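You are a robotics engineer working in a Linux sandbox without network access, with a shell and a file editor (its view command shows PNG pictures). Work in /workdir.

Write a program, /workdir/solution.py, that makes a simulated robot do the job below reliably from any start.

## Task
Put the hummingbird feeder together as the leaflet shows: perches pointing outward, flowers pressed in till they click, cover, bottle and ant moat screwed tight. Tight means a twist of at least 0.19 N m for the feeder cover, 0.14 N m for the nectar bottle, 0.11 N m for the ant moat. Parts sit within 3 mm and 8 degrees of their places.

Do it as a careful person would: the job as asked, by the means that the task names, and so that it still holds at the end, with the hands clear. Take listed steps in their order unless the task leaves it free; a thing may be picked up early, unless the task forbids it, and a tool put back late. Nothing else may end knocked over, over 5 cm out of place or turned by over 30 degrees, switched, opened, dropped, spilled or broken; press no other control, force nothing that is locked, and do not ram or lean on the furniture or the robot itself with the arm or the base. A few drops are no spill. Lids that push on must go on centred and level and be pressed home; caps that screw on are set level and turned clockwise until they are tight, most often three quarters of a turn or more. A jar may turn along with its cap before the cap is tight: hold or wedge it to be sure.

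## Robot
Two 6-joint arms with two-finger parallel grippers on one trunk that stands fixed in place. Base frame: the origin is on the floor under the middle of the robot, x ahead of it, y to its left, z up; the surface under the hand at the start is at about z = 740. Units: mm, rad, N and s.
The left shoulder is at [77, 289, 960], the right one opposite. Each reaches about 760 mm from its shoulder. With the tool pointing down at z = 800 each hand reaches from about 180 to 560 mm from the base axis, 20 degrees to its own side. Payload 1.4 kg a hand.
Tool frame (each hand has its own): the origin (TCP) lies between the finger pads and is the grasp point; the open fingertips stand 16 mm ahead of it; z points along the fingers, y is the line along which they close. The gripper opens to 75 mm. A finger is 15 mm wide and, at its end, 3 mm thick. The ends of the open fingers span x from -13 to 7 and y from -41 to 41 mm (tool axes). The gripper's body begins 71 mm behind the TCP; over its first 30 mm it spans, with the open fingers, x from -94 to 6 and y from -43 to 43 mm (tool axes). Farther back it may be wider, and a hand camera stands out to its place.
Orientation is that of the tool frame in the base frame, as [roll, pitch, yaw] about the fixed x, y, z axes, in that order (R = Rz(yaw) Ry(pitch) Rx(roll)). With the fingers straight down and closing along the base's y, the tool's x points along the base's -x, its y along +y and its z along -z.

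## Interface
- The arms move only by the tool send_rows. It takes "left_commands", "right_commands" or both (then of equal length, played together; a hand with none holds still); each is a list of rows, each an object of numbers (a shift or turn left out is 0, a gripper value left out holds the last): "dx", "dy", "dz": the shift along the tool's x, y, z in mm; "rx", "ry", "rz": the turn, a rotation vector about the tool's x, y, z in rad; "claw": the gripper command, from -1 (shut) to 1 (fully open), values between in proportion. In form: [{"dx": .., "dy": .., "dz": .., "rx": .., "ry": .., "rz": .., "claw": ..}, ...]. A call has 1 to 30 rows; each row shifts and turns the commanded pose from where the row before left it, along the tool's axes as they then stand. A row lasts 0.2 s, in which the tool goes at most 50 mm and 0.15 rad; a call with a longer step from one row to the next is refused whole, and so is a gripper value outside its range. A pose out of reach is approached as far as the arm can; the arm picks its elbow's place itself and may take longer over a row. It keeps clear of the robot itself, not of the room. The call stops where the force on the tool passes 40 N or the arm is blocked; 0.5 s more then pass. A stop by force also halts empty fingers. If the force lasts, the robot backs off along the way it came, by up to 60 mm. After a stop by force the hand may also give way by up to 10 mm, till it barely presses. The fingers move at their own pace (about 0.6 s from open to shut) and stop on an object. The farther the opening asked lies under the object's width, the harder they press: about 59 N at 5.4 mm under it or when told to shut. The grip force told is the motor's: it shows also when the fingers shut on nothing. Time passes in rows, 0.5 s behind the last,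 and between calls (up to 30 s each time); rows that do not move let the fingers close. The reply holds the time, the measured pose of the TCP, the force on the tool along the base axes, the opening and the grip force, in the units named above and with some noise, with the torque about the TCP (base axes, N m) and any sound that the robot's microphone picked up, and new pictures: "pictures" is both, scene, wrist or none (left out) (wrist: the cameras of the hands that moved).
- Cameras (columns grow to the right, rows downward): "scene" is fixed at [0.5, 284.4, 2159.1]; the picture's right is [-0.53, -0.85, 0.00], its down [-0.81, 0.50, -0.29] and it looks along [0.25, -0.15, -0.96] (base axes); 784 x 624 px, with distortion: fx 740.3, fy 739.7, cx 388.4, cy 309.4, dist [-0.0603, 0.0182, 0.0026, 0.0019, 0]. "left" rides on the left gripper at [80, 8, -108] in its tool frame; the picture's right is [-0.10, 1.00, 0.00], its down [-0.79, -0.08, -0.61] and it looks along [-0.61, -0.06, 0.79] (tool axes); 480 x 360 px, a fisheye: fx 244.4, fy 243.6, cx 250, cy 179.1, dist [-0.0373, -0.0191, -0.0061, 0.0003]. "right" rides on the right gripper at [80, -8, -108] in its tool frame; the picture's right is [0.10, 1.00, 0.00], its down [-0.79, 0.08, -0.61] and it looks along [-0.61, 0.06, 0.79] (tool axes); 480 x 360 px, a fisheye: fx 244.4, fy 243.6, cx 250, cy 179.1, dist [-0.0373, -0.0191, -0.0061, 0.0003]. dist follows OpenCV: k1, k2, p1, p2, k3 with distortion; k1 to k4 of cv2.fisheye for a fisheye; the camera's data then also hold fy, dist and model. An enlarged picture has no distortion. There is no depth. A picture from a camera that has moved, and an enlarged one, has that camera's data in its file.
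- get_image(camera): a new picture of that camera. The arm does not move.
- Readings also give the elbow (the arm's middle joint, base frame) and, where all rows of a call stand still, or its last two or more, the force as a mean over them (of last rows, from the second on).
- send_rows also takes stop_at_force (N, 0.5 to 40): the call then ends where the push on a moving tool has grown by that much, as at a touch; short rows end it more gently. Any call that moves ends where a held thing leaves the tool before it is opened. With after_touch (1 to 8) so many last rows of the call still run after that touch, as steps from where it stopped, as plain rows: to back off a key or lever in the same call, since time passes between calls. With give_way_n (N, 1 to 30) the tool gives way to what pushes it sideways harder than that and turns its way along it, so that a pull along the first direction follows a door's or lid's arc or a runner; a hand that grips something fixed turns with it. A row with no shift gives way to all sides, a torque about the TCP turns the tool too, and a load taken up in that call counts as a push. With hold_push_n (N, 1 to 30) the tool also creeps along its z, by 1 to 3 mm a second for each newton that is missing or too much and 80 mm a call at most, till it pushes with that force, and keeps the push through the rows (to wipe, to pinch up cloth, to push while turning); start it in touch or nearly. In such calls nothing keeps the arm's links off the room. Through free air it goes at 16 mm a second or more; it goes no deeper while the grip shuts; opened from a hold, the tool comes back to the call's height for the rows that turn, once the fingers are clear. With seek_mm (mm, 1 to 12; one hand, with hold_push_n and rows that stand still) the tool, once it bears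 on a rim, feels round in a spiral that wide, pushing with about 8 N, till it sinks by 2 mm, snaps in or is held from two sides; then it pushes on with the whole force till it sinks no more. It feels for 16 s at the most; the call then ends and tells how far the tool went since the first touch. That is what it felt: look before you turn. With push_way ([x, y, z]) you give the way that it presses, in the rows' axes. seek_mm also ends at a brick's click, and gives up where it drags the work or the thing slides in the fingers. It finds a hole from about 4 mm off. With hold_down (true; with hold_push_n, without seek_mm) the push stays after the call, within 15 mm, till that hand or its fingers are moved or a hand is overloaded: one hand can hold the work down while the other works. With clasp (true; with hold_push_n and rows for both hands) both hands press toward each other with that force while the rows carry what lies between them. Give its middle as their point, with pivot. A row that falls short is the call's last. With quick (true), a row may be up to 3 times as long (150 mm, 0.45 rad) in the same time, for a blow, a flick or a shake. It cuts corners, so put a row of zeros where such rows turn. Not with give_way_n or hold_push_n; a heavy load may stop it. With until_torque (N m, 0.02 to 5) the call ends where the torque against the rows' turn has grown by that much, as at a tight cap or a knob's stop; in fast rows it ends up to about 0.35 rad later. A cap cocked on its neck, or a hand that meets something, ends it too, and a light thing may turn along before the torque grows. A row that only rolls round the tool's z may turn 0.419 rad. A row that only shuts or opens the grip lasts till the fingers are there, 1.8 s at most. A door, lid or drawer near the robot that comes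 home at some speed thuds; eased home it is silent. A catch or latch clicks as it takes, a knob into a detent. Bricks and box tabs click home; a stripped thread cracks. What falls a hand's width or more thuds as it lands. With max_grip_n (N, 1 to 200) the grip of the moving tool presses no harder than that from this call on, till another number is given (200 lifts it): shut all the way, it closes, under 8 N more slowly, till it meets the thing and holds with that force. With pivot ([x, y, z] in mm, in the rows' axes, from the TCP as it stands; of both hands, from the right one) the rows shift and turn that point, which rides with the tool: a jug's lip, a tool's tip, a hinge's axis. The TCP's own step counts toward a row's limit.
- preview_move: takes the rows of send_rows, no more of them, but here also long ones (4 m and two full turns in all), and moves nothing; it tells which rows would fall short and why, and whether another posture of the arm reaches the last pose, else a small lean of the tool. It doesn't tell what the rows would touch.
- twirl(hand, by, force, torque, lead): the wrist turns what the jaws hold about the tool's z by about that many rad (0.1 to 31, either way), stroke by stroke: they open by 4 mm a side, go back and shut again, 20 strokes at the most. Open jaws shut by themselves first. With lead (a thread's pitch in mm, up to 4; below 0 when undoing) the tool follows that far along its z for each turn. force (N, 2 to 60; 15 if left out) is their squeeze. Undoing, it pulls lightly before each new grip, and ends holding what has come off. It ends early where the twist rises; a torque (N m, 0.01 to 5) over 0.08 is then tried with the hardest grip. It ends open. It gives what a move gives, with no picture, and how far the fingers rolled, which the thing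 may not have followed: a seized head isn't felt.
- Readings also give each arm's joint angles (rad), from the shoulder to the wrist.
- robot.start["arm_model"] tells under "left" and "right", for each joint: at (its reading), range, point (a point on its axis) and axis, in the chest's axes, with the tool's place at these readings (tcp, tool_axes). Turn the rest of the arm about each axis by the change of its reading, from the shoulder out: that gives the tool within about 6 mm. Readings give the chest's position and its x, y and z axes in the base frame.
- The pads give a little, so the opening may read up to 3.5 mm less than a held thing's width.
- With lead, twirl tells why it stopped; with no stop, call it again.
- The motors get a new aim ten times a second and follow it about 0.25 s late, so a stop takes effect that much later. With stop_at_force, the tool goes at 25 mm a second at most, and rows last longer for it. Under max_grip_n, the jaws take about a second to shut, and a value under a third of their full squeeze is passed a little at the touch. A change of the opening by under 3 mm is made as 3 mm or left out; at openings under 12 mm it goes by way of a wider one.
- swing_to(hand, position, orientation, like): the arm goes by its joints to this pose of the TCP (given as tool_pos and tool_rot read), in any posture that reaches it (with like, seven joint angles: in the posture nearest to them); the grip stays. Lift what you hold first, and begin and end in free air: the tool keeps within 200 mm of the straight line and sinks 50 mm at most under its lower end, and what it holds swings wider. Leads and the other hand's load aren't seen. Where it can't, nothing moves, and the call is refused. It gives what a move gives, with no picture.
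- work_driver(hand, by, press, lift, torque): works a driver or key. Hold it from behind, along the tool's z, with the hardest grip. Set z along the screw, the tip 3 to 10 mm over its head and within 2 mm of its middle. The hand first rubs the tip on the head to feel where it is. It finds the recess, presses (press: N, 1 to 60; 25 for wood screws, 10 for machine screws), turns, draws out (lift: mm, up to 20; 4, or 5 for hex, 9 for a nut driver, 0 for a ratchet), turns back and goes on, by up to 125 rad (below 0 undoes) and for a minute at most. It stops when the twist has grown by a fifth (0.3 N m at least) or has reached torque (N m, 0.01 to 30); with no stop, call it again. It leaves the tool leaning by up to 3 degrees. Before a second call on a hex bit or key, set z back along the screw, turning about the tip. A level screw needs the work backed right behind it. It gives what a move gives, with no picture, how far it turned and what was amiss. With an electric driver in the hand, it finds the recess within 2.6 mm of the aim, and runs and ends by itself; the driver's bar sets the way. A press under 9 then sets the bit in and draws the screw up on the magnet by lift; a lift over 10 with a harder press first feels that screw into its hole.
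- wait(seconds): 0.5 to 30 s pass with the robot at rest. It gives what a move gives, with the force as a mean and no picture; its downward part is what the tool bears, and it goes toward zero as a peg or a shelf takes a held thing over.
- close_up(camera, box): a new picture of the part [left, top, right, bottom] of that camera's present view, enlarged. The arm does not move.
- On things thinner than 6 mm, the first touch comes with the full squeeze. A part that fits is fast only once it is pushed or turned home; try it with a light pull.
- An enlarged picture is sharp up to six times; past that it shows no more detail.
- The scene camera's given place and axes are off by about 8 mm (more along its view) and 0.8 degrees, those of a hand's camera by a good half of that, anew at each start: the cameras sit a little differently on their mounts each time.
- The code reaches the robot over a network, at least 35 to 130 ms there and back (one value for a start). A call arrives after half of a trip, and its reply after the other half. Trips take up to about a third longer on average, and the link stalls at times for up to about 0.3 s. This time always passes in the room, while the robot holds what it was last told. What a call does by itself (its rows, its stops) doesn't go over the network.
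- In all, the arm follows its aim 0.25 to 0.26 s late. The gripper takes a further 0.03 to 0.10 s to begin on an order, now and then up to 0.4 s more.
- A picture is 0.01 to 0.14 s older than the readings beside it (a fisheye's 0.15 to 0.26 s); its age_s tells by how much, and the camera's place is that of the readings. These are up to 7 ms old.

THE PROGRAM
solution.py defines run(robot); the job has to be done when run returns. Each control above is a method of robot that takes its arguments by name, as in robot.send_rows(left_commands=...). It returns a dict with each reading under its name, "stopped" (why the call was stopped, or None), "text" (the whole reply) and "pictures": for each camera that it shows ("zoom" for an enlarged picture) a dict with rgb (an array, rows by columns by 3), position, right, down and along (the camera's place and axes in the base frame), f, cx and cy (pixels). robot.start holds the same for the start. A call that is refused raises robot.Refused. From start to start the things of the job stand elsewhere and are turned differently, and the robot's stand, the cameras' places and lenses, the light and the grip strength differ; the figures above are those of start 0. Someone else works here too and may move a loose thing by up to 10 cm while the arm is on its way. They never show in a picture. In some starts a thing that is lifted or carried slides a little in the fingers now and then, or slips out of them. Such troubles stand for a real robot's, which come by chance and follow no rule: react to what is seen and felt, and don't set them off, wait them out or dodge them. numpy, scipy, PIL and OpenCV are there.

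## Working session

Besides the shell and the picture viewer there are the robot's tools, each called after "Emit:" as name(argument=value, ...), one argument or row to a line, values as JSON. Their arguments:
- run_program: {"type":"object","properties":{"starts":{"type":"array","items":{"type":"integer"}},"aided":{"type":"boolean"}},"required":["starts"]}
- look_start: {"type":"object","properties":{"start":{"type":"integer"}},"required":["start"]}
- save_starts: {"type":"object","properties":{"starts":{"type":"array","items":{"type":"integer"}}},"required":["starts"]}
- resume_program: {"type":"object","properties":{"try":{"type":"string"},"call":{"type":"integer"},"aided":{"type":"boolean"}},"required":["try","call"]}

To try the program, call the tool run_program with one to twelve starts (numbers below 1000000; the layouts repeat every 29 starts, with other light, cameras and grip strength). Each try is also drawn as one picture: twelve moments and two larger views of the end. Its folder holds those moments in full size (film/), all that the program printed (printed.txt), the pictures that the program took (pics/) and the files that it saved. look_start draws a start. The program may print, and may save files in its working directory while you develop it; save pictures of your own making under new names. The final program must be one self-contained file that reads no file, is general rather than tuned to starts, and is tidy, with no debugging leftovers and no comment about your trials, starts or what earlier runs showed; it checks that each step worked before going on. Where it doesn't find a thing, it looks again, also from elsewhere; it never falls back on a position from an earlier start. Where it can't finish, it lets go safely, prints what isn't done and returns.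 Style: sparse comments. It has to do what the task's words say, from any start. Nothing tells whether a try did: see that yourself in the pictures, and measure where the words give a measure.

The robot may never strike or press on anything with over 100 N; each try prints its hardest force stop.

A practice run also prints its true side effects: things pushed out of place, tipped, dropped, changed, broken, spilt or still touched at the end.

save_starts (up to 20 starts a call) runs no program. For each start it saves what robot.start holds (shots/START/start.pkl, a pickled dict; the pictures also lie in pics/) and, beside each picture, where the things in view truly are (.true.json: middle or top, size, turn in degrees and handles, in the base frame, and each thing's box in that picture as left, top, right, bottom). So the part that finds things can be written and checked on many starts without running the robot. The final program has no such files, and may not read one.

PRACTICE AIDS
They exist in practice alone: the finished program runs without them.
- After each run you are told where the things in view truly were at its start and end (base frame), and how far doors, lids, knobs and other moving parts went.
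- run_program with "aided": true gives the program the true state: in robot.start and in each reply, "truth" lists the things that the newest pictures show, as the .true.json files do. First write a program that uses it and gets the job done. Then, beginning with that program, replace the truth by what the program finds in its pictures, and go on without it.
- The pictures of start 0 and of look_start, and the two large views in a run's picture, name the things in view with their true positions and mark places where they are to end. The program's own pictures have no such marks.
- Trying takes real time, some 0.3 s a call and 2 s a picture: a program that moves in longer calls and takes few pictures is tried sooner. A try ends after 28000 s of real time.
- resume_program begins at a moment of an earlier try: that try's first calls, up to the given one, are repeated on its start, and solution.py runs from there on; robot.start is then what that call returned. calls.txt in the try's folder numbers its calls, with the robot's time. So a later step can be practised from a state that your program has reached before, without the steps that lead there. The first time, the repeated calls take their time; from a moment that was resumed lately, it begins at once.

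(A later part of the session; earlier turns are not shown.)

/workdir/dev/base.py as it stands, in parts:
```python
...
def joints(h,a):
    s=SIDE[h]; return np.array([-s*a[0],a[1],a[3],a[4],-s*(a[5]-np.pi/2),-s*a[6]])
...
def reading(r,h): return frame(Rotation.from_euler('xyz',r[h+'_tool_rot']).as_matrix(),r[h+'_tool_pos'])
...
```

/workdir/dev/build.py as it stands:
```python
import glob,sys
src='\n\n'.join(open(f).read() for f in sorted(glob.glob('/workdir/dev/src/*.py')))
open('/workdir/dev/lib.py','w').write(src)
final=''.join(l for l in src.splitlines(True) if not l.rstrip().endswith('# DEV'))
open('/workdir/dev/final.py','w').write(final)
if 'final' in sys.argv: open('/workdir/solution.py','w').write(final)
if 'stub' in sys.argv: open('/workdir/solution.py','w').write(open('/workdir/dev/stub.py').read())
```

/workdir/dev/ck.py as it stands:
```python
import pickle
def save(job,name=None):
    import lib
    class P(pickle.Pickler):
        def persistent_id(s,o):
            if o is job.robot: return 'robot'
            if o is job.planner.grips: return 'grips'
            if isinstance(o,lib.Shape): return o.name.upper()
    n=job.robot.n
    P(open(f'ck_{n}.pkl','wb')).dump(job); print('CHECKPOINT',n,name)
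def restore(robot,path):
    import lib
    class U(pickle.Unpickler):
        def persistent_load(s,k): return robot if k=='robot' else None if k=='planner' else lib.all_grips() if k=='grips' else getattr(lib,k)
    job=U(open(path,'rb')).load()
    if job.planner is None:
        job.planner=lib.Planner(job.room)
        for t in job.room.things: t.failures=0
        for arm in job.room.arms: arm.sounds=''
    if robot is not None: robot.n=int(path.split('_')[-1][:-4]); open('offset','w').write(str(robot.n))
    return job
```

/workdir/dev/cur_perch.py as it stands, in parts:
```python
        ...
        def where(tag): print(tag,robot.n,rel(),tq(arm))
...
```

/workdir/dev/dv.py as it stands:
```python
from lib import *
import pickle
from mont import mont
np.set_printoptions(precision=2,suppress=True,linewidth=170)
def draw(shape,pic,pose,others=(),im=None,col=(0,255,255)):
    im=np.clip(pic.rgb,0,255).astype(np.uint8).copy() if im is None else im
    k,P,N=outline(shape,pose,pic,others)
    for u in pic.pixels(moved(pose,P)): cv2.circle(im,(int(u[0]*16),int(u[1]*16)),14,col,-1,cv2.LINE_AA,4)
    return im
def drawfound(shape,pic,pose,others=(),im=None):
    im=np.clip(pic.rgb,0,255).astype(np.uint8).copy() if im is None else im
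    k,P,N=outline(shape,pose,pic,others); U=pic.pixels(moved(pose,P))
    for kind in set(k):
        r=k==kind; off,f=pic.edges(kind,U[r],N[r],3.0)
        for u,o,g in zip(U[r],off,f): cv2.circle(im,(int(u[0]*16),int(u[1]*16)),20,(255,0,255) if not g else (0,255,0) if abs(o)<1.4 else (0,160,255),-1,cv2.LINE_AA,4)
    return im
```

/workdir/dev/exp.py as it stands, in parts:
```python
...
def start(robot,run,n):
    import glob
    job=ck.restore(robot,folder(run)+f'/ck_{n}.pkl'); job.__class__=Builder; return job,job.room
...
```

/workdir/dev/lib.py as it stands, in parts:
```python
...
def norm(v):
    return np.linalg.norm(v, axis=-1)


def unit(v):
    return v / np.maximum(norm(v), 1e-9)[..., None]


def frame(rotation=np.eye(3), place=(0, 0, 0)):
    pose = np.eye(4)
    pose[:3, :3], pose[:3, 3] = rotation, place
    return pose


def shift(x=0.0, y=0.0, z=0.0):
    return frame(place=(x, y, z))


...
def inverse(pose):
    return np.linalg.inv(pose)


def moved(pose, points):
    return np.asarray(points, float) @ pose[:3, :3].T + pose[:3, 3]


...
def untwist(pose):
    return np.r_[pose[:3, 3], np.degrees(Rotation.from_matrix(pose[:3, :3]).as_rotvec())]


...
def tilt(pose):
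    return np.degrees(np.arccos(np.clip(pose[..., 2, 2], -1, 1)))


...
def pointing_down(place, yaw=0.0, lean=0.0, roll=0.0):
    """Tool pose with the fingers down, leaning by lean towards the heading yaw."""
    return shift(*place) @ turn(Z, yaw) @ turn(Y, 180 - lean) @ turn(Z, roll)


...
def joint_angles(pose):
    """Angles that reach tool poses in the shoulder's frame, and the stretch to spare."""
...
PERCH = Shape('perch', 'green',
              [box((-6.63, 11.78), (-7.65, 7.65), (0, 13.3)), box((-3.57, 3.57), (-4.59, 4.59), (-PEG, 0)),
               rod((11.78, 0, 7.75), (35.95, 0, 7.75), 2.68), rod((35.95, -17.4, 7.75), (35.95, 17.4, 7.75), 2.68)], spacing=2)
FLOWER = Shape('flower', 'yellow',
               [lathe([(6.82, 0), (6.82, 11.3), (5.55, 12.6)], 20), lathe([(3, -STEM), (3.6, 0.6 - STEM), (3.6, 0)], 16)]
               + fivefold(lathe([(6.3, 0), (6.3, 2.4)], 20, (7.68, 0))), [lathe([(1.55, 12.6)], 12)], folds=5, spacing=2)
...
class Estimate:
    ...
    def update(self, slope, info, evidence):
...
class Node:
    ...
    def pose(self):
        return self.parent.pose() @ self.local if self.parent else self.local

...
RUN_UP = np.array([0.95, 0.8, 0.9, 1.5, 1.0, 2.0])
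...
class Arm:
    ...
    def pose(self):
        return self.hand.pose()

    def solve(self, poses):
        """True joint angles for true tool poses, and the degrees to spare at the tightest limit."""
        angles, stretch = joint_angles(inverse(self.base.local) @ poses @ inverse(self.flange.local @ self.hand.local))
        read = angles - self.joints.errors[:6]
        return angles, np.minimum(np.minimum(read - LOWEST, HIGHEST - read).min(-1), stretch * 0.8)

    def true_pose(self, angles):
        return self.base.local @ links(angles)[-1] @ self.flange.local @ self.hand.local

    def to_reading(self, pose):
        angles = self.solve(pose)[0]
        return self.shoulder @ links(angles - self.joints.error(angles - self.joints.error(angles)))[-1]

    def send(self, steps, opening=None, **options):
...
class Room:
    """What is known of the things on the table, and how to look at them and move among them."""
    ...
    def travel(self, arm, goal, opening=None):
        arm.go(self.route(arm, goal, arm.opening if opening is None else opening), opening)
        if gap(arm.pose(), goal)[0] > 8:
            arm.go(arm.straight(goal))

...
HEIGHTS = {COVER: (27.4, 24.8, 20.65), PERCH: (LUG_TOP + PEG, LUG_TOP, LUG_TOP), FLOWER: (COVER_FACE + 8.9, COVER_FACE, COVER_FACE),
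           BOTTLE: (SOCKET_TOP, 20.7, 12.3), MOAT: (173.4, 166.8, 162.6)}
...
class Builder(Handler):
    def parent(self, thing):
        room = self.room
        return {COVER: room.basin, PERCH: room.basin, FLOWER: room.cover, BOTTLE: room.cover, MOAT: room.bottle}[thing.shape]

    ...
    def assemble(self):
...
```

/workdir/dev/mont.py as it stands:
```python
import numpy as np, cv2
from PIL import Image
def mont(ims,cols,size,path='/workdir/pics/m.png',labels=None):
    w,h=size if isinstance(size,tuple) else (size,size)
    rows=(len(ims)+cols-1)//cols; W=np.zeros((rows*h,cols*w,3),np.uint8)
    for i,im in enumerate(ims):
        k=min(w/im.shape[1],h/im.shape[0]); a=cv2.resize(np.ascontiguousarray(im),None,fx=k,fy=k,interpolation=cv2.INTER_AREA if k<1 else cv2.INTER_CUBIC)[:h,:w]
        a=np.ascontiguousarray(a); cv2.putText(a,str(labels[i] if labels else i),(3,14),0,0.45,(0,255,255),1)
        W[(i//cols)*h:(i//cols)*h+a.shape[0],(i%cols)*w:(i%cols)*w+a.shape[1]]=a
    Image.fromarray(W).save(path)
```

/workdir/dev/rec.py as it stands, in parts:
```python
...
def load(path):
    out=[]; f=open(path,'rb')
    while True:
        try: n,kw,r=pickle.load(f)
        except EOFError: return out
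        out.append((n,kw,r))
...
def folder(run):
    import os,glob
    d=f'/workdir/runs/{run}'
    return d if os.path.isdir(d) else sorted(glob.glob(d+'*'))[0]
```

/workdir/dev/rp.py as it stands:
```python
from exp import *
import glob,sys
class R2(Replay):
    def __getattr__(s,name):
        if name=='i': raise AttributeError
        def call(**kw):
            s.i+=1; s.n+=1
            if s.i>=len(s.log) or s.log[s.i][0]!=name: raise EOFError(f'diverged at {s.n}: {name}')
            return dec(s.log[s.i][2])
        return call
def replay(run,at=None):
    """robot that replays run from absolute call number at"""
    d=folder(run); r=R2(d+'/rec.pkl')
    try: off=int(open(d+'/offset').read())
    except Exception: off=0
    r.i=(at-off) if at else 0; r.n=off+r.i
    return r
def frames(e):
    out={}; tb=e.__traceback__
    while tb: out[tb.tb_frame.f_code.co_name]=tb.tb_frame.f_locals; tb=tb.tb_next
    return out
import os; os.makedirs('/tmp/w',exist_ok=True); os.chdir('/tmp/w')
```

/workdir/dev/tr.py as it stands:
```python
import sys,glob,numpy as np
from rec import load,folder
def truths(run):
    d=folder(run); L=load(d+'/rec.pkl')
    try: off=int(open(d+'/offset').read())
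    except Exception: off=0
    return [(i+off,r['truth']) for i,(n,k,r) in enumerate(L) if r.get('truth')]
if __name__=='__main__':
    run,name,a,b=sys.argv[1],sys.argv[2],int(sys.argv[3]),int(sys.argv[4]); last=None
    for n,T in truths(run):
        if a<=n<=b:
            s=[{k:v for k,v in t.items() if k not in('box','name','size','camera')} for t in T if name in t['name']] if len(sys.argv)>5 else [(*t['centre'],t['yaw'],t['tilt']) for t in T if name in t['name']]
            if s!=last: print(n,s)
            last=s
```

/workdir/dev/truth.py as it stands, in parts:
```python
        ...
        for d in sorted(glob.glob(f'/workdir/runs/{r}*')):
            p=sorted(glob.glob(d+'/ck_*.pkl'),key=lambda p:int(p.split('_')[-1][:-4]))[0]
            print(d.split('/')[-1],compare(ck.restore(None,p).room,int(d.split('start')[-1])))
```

```bash
cd /workdir/dev; cat > cur.py <<'EOF'
from exp import *
import lib
def main(robot):
    job,room=start(robot,'041_start1',503)
    arm=room.arms[0]
    L=load(folder('041_start1')+'/rec.pkl'); r=L[523][2]; del L
    goal=frame(Rotation.from_euler('xyz',r['left_tool_rot']).as_matrix(),r['left_tool_pos'])
    for name,goal in (('far',shift(z=45)@goal),('mid',pointing_down((430,130,850),-25,10))):
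        room.travel(arm,goal)
        end=arm.solve(goal)[0]; start_=shift(z=11)@goal
        lead=arm.solve(start_)[0]-end
        signs=np.array(list(itertools.product((-1,1),repeat=6)))
        leads=np.where(abs(lead)<RUN_UP,np.where(abs(lead)<RUN_UP/4,signs,np.sign(lead))*RUN_UP,lead)
        lead=leads[norm(arm.true_pose(end+leads)[:,:3,3]-start_[:3,3]).argmin()]
        print(name,end,lead)
        variants={'now':[1,1,.7,.4,.15,0,0,0],
          'slow':[.33,.67,1,1,1,*np.linspace(1,0,13)[1:],0,0],
          'ease':[.25,.6,.9,1,1,.9,.75,.6,.46,.34,.24,.16,.1,.05,.02,0,0,0],
          'slow1.5':list(1.5*np.array([.25,.5,.75,1,1,1,*np.linspace(1,0,19)[1:],0,0])),
          'fast':[1,1,1,.5,0,0,0,0]}
        for v,f in variants.items():
            P=[arm.to_reading(p) for p in arm.true_pose(end+np.outer([0]+f,lead))]
            steps=[untwist(inverse(a)@b) for a,b in zip(P,P[1:])]
            out=[]
            for i in range(6):
                arm.send(steps); out.append(np.r_[arm.reading[:3,3]-P[0][:3,3],arm.joints.read-joint_angles(inverse(arm.shoulder)@P[0])[0],arm.reply['left_wrist_force']])
            print(v); print(np.array(out))
EOF
python build.py
```

```text
(no output)
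```

Emit:
resume_program(
  try="041_start1",
  call=503,
  aided=true,
)

```text
start 1: the program ran to its end; ended at 1041 s after 62 calls; force stops 0; side effects: none; picture: runs/042_start1/film.png
truly, at the start (base frame, mm): feeder basin middle [540.0, -44.0, 754.0], turned -79.0 degrees; perch middle [387.0, 34.0, 746.0], turned -84.0 degrees; perch middle [340.0, 139.0, 746.0], turned -39.0 degrees; perch middle [581.0, 466.0, 746.0], turned 72.0 degrees; perch middle [328.0, -68.0, 746.0], turned 144.0 degrees; perch middle [621.0, 138.0, 746.0], turned 39.0 degrees; feeder cover middle [390.0, -247.0, 756.0], turned -70.0 degrees; feeding flower middle [368.0, 414.0, 750.0], turned -27.0 degrees; feeding flower middle [410.0, 189.0, 762.0], turned -44.0 degrees; feeding flower middle [408.0, -86.0, 750.0], turned -88.0 degrees; feeding flower middle [340.0, 260.0, 750.0], turned -147.0 degrees; feeding flower middle [522.0, -178.0, 750.0], turned 88.0 degrees; nectar bottle middle [694.0, -297.0, 768.0], turned 33.0 degrees; ant moat middle [502.0, -474.0, 762.0], turned -124.0 degrees; drying board middle [450.0, 240.0, 750.0], turned -90.0 degrees; bottle block middle [599.0, -362.0, 755.0], turned -83.0 degrees
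truly, at the end (base frame, mm): feeder basin middle [376.0, -130.0, 754.0], turned -40.0 degrees; perch middle [321.0, -195.0, 757.0], turned -129.0 degrees; perch middle [467.0, -103.0, 757.0], turned 15.0 degrees; perch middle [385.0, -35.0, 757.0], turned 87.0 degrees; perch middle [427.0, -203.0, 757.0], turned -58.0 degrees; perch middle [295.0, -92.0, 757.0], turned 158.0 degrees; feeder cover middle [379.0, -126.0, 776.0], turned 23.0 degrees; feeding flower middle [368.0, 414.0, 750.0], turned -27.0 degrees; feeding flower middle [389.0, -83.0, 776.0], turned -43.0 degrees; feeding flower middle [342.0, -103.0, 776.0], turned -87.0 degrees; feeding flower middle [340.0, 260.0, 750.0], turned -147.0 degrees; feeding flower middle [346.0, -154.0, 776.0], turned -119.0 degrees; nectar bottle middle [694.0, -297.0, 768.0], turned 33.0 degrees; ant moat middle [502.0, -474.0, 762.0], turned -124.0 degrees; drying board middle [450.0, 240.0, 750.0], turned -90.0 degrees; bottle block middle [599.0, -362.0, 755.0], turned -83.0 degrees
cpu 2 calls 565 None
```

```bash
cd /workdir/dev; ./lg 042 | grep -v '^$'
```

```text
far [-51.57 51.66 61.09 38.8 -8.21 -12.26] [ 0.95 -0.8 -1.72 2.16 1. -2. ]
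now
[[-3.29 0.47 4.18 -0.03 -0.8 0.41 0.52 0.6 -0.34 2.1 -2.2 1.3 ]
 [-2.29 0.07 6.98 0.07 -0.51 -0.8 1.55 0.7 -0.52 -0.2 0. 2.3 ]
 [-3.79 0.77 3.98 -0.04 -0.76 0.33 0.73 0.63 -0.37 2.1 0.2 0.1 ]
 [-3.29 0.67 5.38 -0.03 -0.87 0.26 0.76 0.52 -0.5 0.2 -1. 1.4 ]
 [-3.59 0.27 5.98 -0.05 -0.88 0.15 0.87 0.62 -0.51 0.5 -0.3 2.1 ]
 [-3.09 0.77 5.48 0.07 -1.05 0.6 0.44 0.77 -0.49 -0.1 -0.2 2.5 ]]
slow
[[-3.39 1.97 5.48 0.02 -1.1 0.65 0.66 0.46 -0.31 -5.1 4.9 1. ]
 [-3.89 2.07 4.98 0.05 -1.07 0.65 0.74 0.74 -0.19 -4.8 6.1 -0.8 ]
 [-2.89 2.07 6.08 0.09 -1.16 0.63 0.64 0.6 -0.14 0.7 -1.3 1.7 ]
 [-1.89 2.27 7.08 0.26 -0.83 -0.27 1.42 0.81 -0.26 -1.3 1.9 1.1 ]
 [-1.79 1.97 5.98 0.2 -0.94 0.26 0.79 0.68 -0.19 -6.1 7.8 -1. ]
 [-1.79 3.17 5.78 0.25 -1.04 0.45 0.83 0.59 -0.21 3.4 -2.7 1. ]]
ease
[[-1.79 3.07 5.98 0.3 -1.13 0.58 0.71 0.75 -0.31 2.3 -1.8 0.7 ]
 [-1.09 2.47 5.88 0.27 -1.11 0.65 0.38 0.65 0.03 1.2 -0.4 1.9 ]
 [-1.79 2.77 4.98 0.23 -0.85 0.28 0.88 0.59 -0.24 1.8 -2.4 1.5 ]
 [-1.39 3.27 6.58 0.29 -1.09 0.37 0.89 0.6 -0.17 1.2 -1.2 1.6 ]
 [-1.59 2.67 7.58 0.28 -0.92 -0.19 1.39 0.72 -0.19 0.3 0.1 2.1 ]
 [-1.99 2.97 6.28 0.21 -0.96 0.17 1.12 0.5 -0.4 -2.2 2.2 1.2 ]]
slow1.5
[[-1.39 2.87 7.38 0.23 -0.98 -0. 1.21 0.43 -0.38 -4.6 5.7 0.3 ]
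 [ 0.01 3.17 7.68 0.38 -0.85 -0.3 1.29 0.64 0.21 -5.6 7.5 0.1 ]
 [-1.09 2.47 9.88 0.23 -0.86 -0.82 1.95 0.44 -0.29 0.1 -0.1 1.9 ]
 [-1.69 3.27 8.38 0.26 -1.2 0.16 1.23 0.56 -0.25 1.2 -2.3 1.8 ]
 [-0.69 3.17 9.08 0.25 -1.01 -0.32 1.51 0.29 -0.21 -0.3 -0.8 1.7 ]
 [ 0.01 2.07 10.08 0.36 -0.76 -1. 1.86 0.7 -0.15 -6.2 7.5 -0.8 ]]
fast
[[-0.49 2.97 11.08 0.36 -0.95 -0.91 2.08 0.67 -0.06 1.2 -1.2 2.5 ]
 [-0.49 3.37 9.78 0.35 -0.98 -0.56 1.78 0.58 -0.02 -4.6 7. -1.6 ]
 [-1.09 3.37 9.88 0.33 -1.11 -0.36 1.7 0.63 -0.14 0.1 -1.5 2. ]
 [-1.39 4.07 8.78 0.32 -1.15 -0.07 1.56 0.58 0.04 1.2 -3. 1.3 ]
 [ 0.01 3.87 10.88 0.42 -0.95 -0.89 2.14 0.54 -0.12 -0.8 0.3 1.9 ]
 [-0.89 3.17 9.08 0.29 -1.05 -0.26 1.49 0.54 0.03 -4.9 6. -1.1 ]]
mid [-25.03 35.63 87.1 48.19 0.5 -0.08] [ 0.95 -0.8 -1.4 2.15 1. -2. ]
now
[[ 1.55 -0.84 2.52 0.04 0.04 -0.68 0.46 0.09 -0.16 0.5 0.4 2.4 ]
 [ 1.55 -0.34 2.12 0.11 0.08 -0.65 0.45 0.06 -0.32 -0.2 1.1 1.5 ]
 [ 1.55 -0.54 3.02 0.08 0.09 -0.88 0.73 0.06 -0.35 -0.3 0.5 2. ]
 [ 1.75 -0.34 2.12 0.11 0.18 -0.8 0.56 0.08 -0.2 -0.4 0.7 2.5 ]
 [ 1.65 -0.94 2.22 -0.01 0.2 -0.86 0.6 -0.04 -0.22 -3.3 1.3 0.7 ]
 [ 1.55 -0.84 1.12 -0.01 0.14 -0.5 0.19 -0.03 -0.21 -5.9 3.2 0.8 ]]
slow
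[[ 2.15 -0.14 1.52 0.11 0.17 -0.65 0.31 -0.14 -0.49 1.4 -0.4 2. ]
 [ 1.85 -0.64 2.82 0.02 0.18 -0.96 0.73 -0.13 -0.46 0.5 -0.1 1.6 ]
 [ 1.85 -0.34 2.32 0.08 0.29 -1.03 0.8 -0.08 -0.46 2.1 -0.3 1.6 ]
 [ 1.85 -0.14 4.12 0.11 0.04 -1.05 0.96 -0.07 -0.43 -0.6 0. 2.3 ]
 [ 2.15 -0.14 4.12 0.14 0.22 -1.34 1.19 -0.12 -0.74 -0.6 0.5 1.3 ]
 [ 1.35 0.36 3.62 0.12 0.09 -1.01 1.03 -0.12 -0.37 -0.9 1.6 1.5 ]]
ease
[[ 1.65 -0.14 4.82 0.11 -0.04 -1.09 1.08 -0.12 -0.72 -2.2 1.2 2.9 ]
 [ 1.55 0.46 3.42 0.21 0.09 -0.96 0.93 0.05 -0.39 -1.7 0.2 0.4 ]
 [ 0.95 1.16 2.32 0.26 0.14 -0.78 0.87 0.05 -0.34 2.1 -1.5 1.5 ]
 [ 1.95 -0.74 3.52 -0. 0.27 -1.27 1.07 -0.21 -0.6 0.4 0.7 2.3 ]
 [ 1.75 -0.74 3.92 0.04 0.2 -1.27 1.13 -0.12 -0.73 0.7 -0.1 1.8 ]
 [ 0.25 -0.44 4.02 -0.02 0.14 -1.18 1.39 -0.11 -0.62 -5.2 3. 0.6 ]]
slow1.5
[[ 1.25 -0.74 4.42 0.01 -0.04 -0.99 0.98 -0.11 -0.7 -0.7 1.5 2.4 ]
 [ 0.85 -0.24 4.82 0.1 -0.08 -1.02 1.17 -0.01 -0.78 1.3 -0.3 1.1 ]
 [ 1.05 -0.94 7.22 0.03 -0.13 -1.51 1.71 -0.06 -1.07 -1. 0.2 1.8 ]
 [ 1.55 -0.34 6.02 0.13 0.1 -1.6 1.68 -0.03 -0.87 -4.3 0.5 1.4 ]
 [ 1.35 -0.74 7.52 0.1 -0.11 -1.62 1.8 0.01 -1.01 -0.7 1.3 2.7 ]
 [ 2.45 -1.24 8.92 0.13 0.07 -2.25 2.25 0.04 -1.15 -1.8 1.1 1.1 ]]
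fast
[[ 0.95 -0.94 8.72 0.05 -0.19 -1.76 2.08 0.02 -0.95 0.1 -0.1 2.1 ]
 [ 0.55 -1.04 8.22 0.06 -0.17 -1.67 2.04 0.11 -1.1 -3. 1. 1.6 ]
 [ 1.75 -1.04 7.92 0.06 0.03 -1.93 2.03 -0.06 -1.05 -1.4 0.7 2.6 ]
 [ 2.35 -1.34 8.12 0.11 0.01 -1.95 1.9 0.04 -1.17 -0.5 0.2 1.9 ]
 [ 1.25 -0.94 8.02 0.08 -0.03 -1.85 2.07 0.08 -0.91 -4.2 2.6 2. ]
 [ 1.55 -0.14 8.22 0.12 -0.17 -1.68 1.92 -0.17 -1.05 0.4 0.5 2.2 ]]
```

```bash
cd /workdir/dev; cat > t17.py <<'EOF'
# bias of held part relative to its seat, against the truth
from rp import *
import lib,io,contextlib,pickle
Room.look=exp_look=__import__('exp')._look
run=sys.argv[1]; d=folder(run)
cks=sorted(int(p.split('_')[-1][:-4]) for p in glob.glob(d+'/ck_*.pkl'))
robot=replay(run,cks[0]); job,room=start(robot,run,cks[0])
ck.save=lambda *a:None
rows=[]; _sight=Builder.sight; _line=Builder.line_up; state={}
def line_up(self,arm,seat,height,aside):
    state.update(seat=seat,on=True)
    try: _line(self,arm,seat,height,aside)
    finally: state['on']=False
def sight(self,arm,thing,*f):
    _sight(self,arm,thing,*f)
    if state.get('on') and thing is not arm.load:
        t=arm.load; rows.append(dict(n=robot.n,name=t.shape.name,idx=room.things.index(t),pose=t.pose(),seat=self.parent(t).pose()@state['seat'],cam=arm.camera.pose(),tool=arm.pose(),side=arm.side,kind=arm.hold.kind,truth=robot.log[robot.i][2].get('truth')))
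Builder.sight=sight; Builder.line_up=line_up
_lg=Builder.let_go
def let_go(self,arm,seat,h):
    rows.append(dict(n=robot.n,name='letgo',idx=room.things.index(arm.load),after=next((r[2]['truth'] for r in robot.log[robot.i+4:] if r[2].get('truth')),None))); _lg(self,arm,seat,h)
Builder.let_go=let_go
with contextlib.redirect_stdout(open(f'/tmp/w/{run}.log','w')):
    try: job.assemble()
    except Exception as e: print('END',repr(e))
pickle.dump(rows,open(f'/tmp/w/{run}.bias','wb')); print(run,robot.n,len(rows))
EOF
export OMP_NUM_THREADS=1; time (for r in 1 16 17 2 3; do echo 041_start$r; done | xargs -P2 -n1 python t17.py); tail -qn1 /tmp/w/041*.log
```

```text
041_start1 887 197
041_start16 882 206
041_start17 853 188
041_start3 425 74
041_start2 1371 103
END error("OpenCV(4.12.0) /io/opencv/modules/imgproc/src/smooth.dispatch.cpp:293: error: (-215:Assertion failed) ksize.width > 0 && ksize.width % 2 == 1 && ksize.height > 0 && ksize.height % 2 == 1 in function 'createGaussianKernels'\n")
END Unfinished(Setback('no way was found to take the flower to its place'))
END ValueError('min() iterable argument is empty')
END Unfinished(Setback('the right arm was stopped: out of reach'))
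END Unfinished(Setback('no way was found to take the perch to its place'))
real	7m26.891s
user	12m2.232s
sys	0m3.411s
```

```bash
cd /workdir/dev; cat > t18.py <<'EOF'
from dv import *
import sys,glob
NAMES={'perch':'perch','flower':'feeding flower','cover':'feeder cover','bottle':'nectar bottle','moat':'ant moat'}
SH={'perch':PERCH,'flower':FLOWER}
for f in sorted(glob.glob('/tmp/w/'+sys.argv[1]+'*.bias')):
    rows=pickle.load(open(f,'rb')); group=[]
    for r in rows:
        if r['name']!='letgo':
            if group and (group[-1]['idx']!=r['idx'] or r['n']-group[-1]['n']>25): group=[]
            group.append(r); continue
        if group and group[0]['name'] in SH and r['after']:
            name=group[0]['name']; sh=SH[name]; B=[]; home=HEIGHTS[sh][2]
            def near(T,p):
                c=np.array([t['centre'] for t in T or [] if t['name']==NAMES[name]]).reshape(-1,3)
                return c[norm(c-p).argmin()] if len(c) and norm(c-p).min()<14 else None
            ctr=sh.centre
            fin=near(r['after'],moved(group[-1]['seat']@shift(z=home),ctr))
            for g in group[1:]:
                t=near(g['truth'],moved(g['pose'],ctr))
                if t is None or fin is None: continue
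                est=moved(g['pose'],ctr)-moved(g['seat']@shift(z=home),ctr)
                B.append(t-fin-est)
            if B:
                g=group[-1]; s=unit(g['pose'][:3,3]-g['cam'][:3,3]); h=unit(s[:2]); b=np.mean(B,0)
                print(f[11:-5],r['n'],name,g['side'][0],g['kind'],'looks',len(group),'lean',round(180-tilt(g['tool'])),'sight elev',round(np.degrees(np.arcsin(-s[2]))),'dist',norm(g['pose'][:3,3]-g['cam'][:3,3]).round(),'bias along/side/z',np.r_[b[:2]@h,b[0]*-h[1]+b[1]*h[0],b[2]].round(1),'sd',np.std(B,0).round(1))
        group=[]
EOF
python t18.py 041
```

```text
start1 240 perch r main looks 7 lean 11 sight elev 46 dist 156.0 bias along/side/z [ 0.7  0.1 -0.5] sd [0.4 0.3 0.2]
start1 273 perch r main looks 7 lean 1 sight elev 58 dist 154.0 bias along/side/z [-0.1  0.7  1.3] sd [0.1 0.2 0.3]
start1 299 perch r main looks 4 lean 20 sight elev 39 dist 151.0 bias along/side/z [-0.2  0.3 -0.2] sd [0.2 0.3 0.1]
start1 347 perch r main looks 5 lean 9 sight elev 47 dist 158.0 bias along/side/z [ 1.2  0.1 -1. ] sd [0.2 0.2 0.2]
start1 405 perch r main looks 8 lean 1 sight elev 58 dist 153.0 bias along/side/z [-0.7 -1.3  2.3] sd [0.9 1.2 0.9]
start1 438 flower r main looks 8 lean 1 sight elev 56 dist 154.0 bias along/side/z [ 0.3  0.2 -1.8] sd [0.3 0.2 0.3]
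start1 463 flower r main looks 3 lean 2 sight elev 58 dist 154.0 bias along/side/z [ 0.5 -0.8 -1.2] sd [0.1 0.1 0.1]
start1 498 flower l main looks 8 lean 1 sight elev 56 dist 157.0 bias along/side/z [ 0.8 -0.1 -1.1] sd [0.3 0.3 0.2]
start1 687 flower l main looks 73 lean 32 sight elev 27 dist 157.0 bias along/side/z [-8.  -3.3 -0.8] sd [2.  2.8 0.4]
start1 876 flower r main looks 4 lean 17 sight elev 73 dist 157.0 bias along/side/z [ 1.2 -0.1 -1.1] sd [0.4 0.3 0.4]
start16 173 perch r main looks 5 lean 1 sight elev 55 dist 148.0 bias along/side/z [-1.5  0.2 -1.1] sd [0.2 0.2 0.4]
start16 219 perch r main looks 5 lean 10 sight elev 46 dist 148.0 bias along/side/z [ 1.7 -0.2 -0.8] sd [0.3 0.4 0.3]
start16 331 perch l main looks 39 lean 10 sight elev 48 dist 148.0 bias along/side/z [-1.3  0.2  0.3] sd [2.3 1.1 1.1]
start16 375 perch r main looks 4 lean 19 sight elev 38 dist 146.0 bias along/side/z [-1.3 -0.2 -0.5] sd [0.4 0.5 0.5]
start16 463 perch l main looks 19 lean 9 sight elev 49 dist 147.0 bias along/side/z [ 0.8 -1.4 -0.7] sd [0.7 1.7 0.5]
start16 554 flower l main looks 33 lean 29 sight elev 30 dist 143.0 bias along/side/z [ 5.5  5.6 -0.8] sd [1.5 0.8 0.3]
start16 612 flower l main looks 18 lean 20 sight elev 39 dist 146.0 bias along/side/z [ 0.9 -0.8 -0.8] sd [0.3 0.3 0.3]
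start16 686 flower l main looks 19 lean 21 sight elev 38 dist 145.0 bias along/side/z [-0.2  0.1 -0.5] sd [0.4 0.4 0.3]
start16 831 flower l main looks 48 lean 42 sight elev 19 dist 144.0 bias along/side/z [-6.  -2.1 -0.7] sd [2.5 3.5 0.3]
start17 186 perch l main looks 9 lean 0 sight elev 58 dist 139.0 bias along/side/z [-0.5 -0.9  0.9] sd [0.5 0.6 0.5]
start17 256 perch r main looks 8 lean 18 sight elev 41 dist 152.0 bias along/side/z [-0.8  0.9  0.2] sd [0.2 0.3 0.3]
start17 298 perch l main looks 4 lean 19 sight elev 38 dist 144.0 bias along/side/z [-0.2 -0.5 -1.6] sd [0.1 0.2 0.1]
start17 385 perch l main looks 25 lean 10 sight elev 47 dist 145.0 bias along/side/z [-2.8  2.1 -0.3] sd [1.5 1.2 0.8]
start17 615 perch r main looks 70 lean 4 sight elev 54 dist 153.0 bias along/side/z [-7.  -1.1 -0.7] sd [7.2 4.2 0.6]
start17 659 flower l main looks 12 lean 1 sight elev 56 dist 143.0 bias along/side/z [ 0.3  0.4 -0.8] sd [0.3 0.3 0.4]
start17 684 flower l main looks 4 lean 40 sight elev 20 dist 140.0 bias along/side/z [-8.3  6.6 -0.7] sd [0.2 0.4 0.1]
start17 740 flower l main looks 16 lean 30 sight elev 29 dist 142.0 bias along/side/z [-8.3 -1.  -0.8] sd [0.4 0.6 0.4]
start17 814 flower l main looks 19 lean 30 sight elev 29 dist 140.0 bias along/side/z [ 0.2 -0.3 -1.1] sd [1.  1.2 0.4]
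start17 848 flower l main looks 5 lean 47 sight elev 13 dist 140.0 bias along/side/z [7.2 0.4 0.5] sd [0.5 0.8 0.2]
start2 209 perch l main looks 3 lean 30 sight elev 29 dist 149.0 bias along/side/z [-9.5 -1.2  9.4] sd [0.3 0.  0.3]
start3 194 perch l main looks 8 lean 19 sight elev 40 dist 139.0 bias along/side/z [-8.3 -0.4 11.5] sd [0.3 0.5 0.2]
start3 239 perch l main looks 5 lean 11 sight elev 46 dist 141.0 bias along/side/z [ 0.  -0.7 -0.8] sd [0.3 0.4 0.2]
start3 285 perch l main looks 6 lean 19 sight elev 39 dist 139.0 bias along/side/z [ 0.1 -0.2 -0.2] sd [0.2 0.3 0.3]
start3 416 perch l main looks 42 lean 3 sight elev 53 dist 141.0 bias along/side/z [ 0.4  1.1 -0. ] sd [0.7 0.5 0.9]
```

```bash
cd /workdir/dev; ./seg 041_start3 180 200 130; python tr.py 041_start3 basin 158 205; python calls.py 041_start3 189 198 | cut -c1-220; ./seg 041_start17 670 690 130; python tr.py 041_start17 basin 660 690;  python calls.py 041_start17 680 689 | cut -c1-250
```

```text
 look 181 left basin None [ 0.04 -23.3 13.83] [371.8 34.8 753.7] 0.0
 over 181 [-0.78 0.79 0.03 0.12 0.18 -0.08]
 look 183 left basin None [ 0.09 -20.73 12.62] [371.8 34.8 753.7] 0.0
 over 183 [ 0.75 1.41 -0.38 -0.04 -0.11 -0.03]
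 look 185 left basin None [ 0.03 -31. 15.77] [371.8 34.8 753.7] 0.0
 over 185 [ 0.17 -0.53 0.91 0.24 -0. 0.17]
 look 187 left basin None [ 0.06 -23.4 11.55] [371.8 34.8 753.7] 0.0
 over 187 [-0.47 0.8 -1.3 -0.15 0.11 -0.06]
 look 189 left basin None [ 0. -31.35 6.97] [371.8 34.8 753.7] 0.0
 over 189 [-0.4 -0.92 -0.11 0.12 0.12 -0.14]
 look 191 left basin None [ 0.07 -21.75 14.69] [371.8 34.8 753.7] 0.0
 over 191 [ 0.7 -0.33 0.57 -0.15 -0.06 -0.12]
 down 192 22.1 24.4 [-1.1, -0.3, 2.7] 
 down 193 12.2 21.1 [1.7, -0.5, 0.5] 
 pushed 194 -4.7 
 look 198 left basin False [ 0. -22.55 12.91] [371.8 34.8 753.7] 0.0
SETBACK 198 the basin is not where it was
 discover left basin [356. 187. 758.] [ 0.94 71.67 -1.24] True
site [374.55 46.75] [321.5 220.94]
158 [(369.0, 42.0, 754.0, 167.0, 0)]
159 [(333.0, 206.0, 777.0, 80.0, 24)]
161 [(325.0, 220.0, 754.0, 91.0, 0)]
189 close_up left
190 send_ l 8 [-0.1  0.5 -0.   0.  -0.1 -0.1]  > [438.5  36.7 796.5] F [0.2 0.  0.8] M [ 0.05  0.03 -0.06] w 14.9 59.3  
191 close_up left
192 send_ l 8 [ 3.   0.5  8.5  0.  -0.   0. ]  > [438.4  37.3 788. ] F [-1.1 -0.3  2.7] M [ 0.08  0.07 -0.04] w 14.9 59.1  
193 send_ l 8 [ 2.8  0.4  7.9  0.  -0.   0. ]  > [438.   36.8 778.2] F [ 1.7 -0.5  0.5] M [ 0.04  0.04 -0.03] w 14.9 58.8  
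194 send_ l 6 [0. 0. 0. 0. 0. 0.] {'hold_push_n': 10, 'push_way': [0.3287807091682861, 0.05139721810997254, 0.9430066655381365]} > [438.   36.3 775.3] F [-0.6  0.2 14.1] M [0.24 0.09 0.01] w 14.9 59.4  
195 send_ l 6 [0. 0. 0. 0. 0. 0.] {'hold_push_n': 1, 'push_way': [0.3287881397359123, 0.04948790907834561, 0.9431062008194261]} > [438.8  36.4 776.7] F [-1.4  0.1  1.8] M [ 0.06 -0.02  0.02] w 14.9 59.0  
196 send_ l 1 [0. 0. 0. 0. 0. 0.] {'max_grip_n': 200} > [438.5  36.6 776.5] F [ 1.7 -1.1  1.5] M [ 0.1   0.   -0.01] w 31.0 0.0  
197 send_ l 6 [  0.1  -1.5 -40.1   0.    0.1   0.1]  > [426.2  34.9 811.8] F [ 5.5 -3.3 -2.1] M [-0.01 -0.04 -0.07] w 31.0 0.2  
198 close_up left
 gripped 670 flower 12.3 13.6 [-9.9, 2.2, 2.3]
 look 672 left flower True [ 0.21 0. 0.71 22.45] [664.9 132.1 767.5] 1.8
 plan 672 flower [('left', 'main', 41, 40, ([423., -77., 792.]))]
 look 674 left flower True [ 0.3 0. 0.77 30.71] [427. -79.1 796. ] 1.4
 look 675 left basin True [21.58 2. 0.79 25.46] [ 422.2 -119.2 753.5] 0.4
 over 675 [-1.67 -6.12 9.83 -1.19 0.5 -1.06]
 look 677 left basin True [11.18 2. 0.79 26.53] [ 419.9 -119.4 753.5] 0.4
 over 677 [-0.32 2.92 8.86 0.05 -0.97 1.12]
 look 679 left basin True [ 7.25 0. 0.75 20.1 ] [ 419.8 -119.4 753.5] 0.4
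 over 679 [-0.65 0.5 -0.29 0.32 -0.34 -0.21]
 look 681 left basin True [ 3.87 0. 0.74 19.19] [ 419.8 -119.4 753.5] 0.4
 over 681 [ 0.45 0.26 -0.06 -0.04 0.03 -0.29]
 down 682 15.9 18.2 [-0.5, 0.0, 2.8] 
 down 683 12.9 16.4 [-3.4, 3.9, 6.0] 
 pushed 684 -1.3 heard: snap
 look 688 left basin True [20.56 10. 0.76 24.04] [ 423.8 -127.7 753.5] 0.4
 look 689 left flower True [13.39 0. 0.95 63.52] [433.7 -93.1 774.2] 0.8
 check flower [ 0.79 -0.29 -0.15 1.31 -0.03 5.16]
CHECKPOINT 689 None
 plan 689 flower [('left', 'main', 31, 30, ([ 381., -153., 792.]))]
660 [(413.0, -120.0, 754.0, -71.0, 0)]
683 [(414.0, -121.0, 754.0, -72.0, 0)]
684 [(423.0, -128.0, 754.0, -74.0, 0)]
686 [(421.0, -133.0, 754.0, -73.0, 0)]
687 [(417.0, -130.0, 754.0, -71.0, 0)]
680 send_ l 8 [ 0.  -0.2 -0.3 -0.2  0.2  0. ]  > [422.3 -74.2 805.1] F [ 0.6 -0.6  2.8] M [ 0.    0.12 -0.01] w 12.3 57.8  stops so far: 1, the hardest at 43 N
681 close_up left
682 send_ l 8 [ 5.4 -0.4  6.7 -0.   0.   0. ]  > [422.3 -73.8 797.2] F [-0.5  0.   2.8] M [ 0.    0.08 -0.01] w 12.3 58.5  stops so far: 1, the hardest at 43 N
683 send_ l 6 [ 3.4 -0.3  4.3 -0.   0.   0. ]  > [424.2 -75.2 793.9] F [-3.4  3.9  6. ] M [0.   0.03 0.02] w 12.3 58.2  stops so far: 1, the hardest at 43 N
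684 send_ l 6 [0. 0. 0. 0. 0. 0.] {'hold_push_n': 12, 'push_way': [0.6344129715456213, -0.05212062236875926, 0.7712351277389717]} > [432.7 -81.5 790.3] F [-3.3  3.3 12.9] M [-0.01  0.03 -0.02] w 12.3 57.9  heard: snap | stops so far: 1, the hardest a
685 send_ l 6 [0. 0. 0. 0. 0. 0.] {'hold_push_n': 1, 'push_way': [0.6703129591257874, -0.04403056660302188, 0.7407711158196215]} > [432.8 -82.3 792.5] F [-0.8  1.2  0.4] M [-0.08 -0.11  0.07] w 12.3 58.2  stops so far: 1, the hardest at 43 N
686 send_ l 1 [0. 0. 0. 0. 0. 0.] {'max_grip_n': 200} > [433.3 -80.7 792.4] F [ 3.8 -3.7  2.1] M [-0.02  0.01  0.02] w 29.3 0.1  stops so far: 1, the hardest at 43 N
687 send_ l 6 [  0.6   1.2 -40.1   0.   -0.   -0. ]  > [402.  -64.4 813.3] F [ 4.4 -5.2 -2.4] M [ 0.   -0.04 -0.04] w 29.3 0.1  stops so far: 1, the hardest at 43 N
688 close_up left
689 close_up left
```

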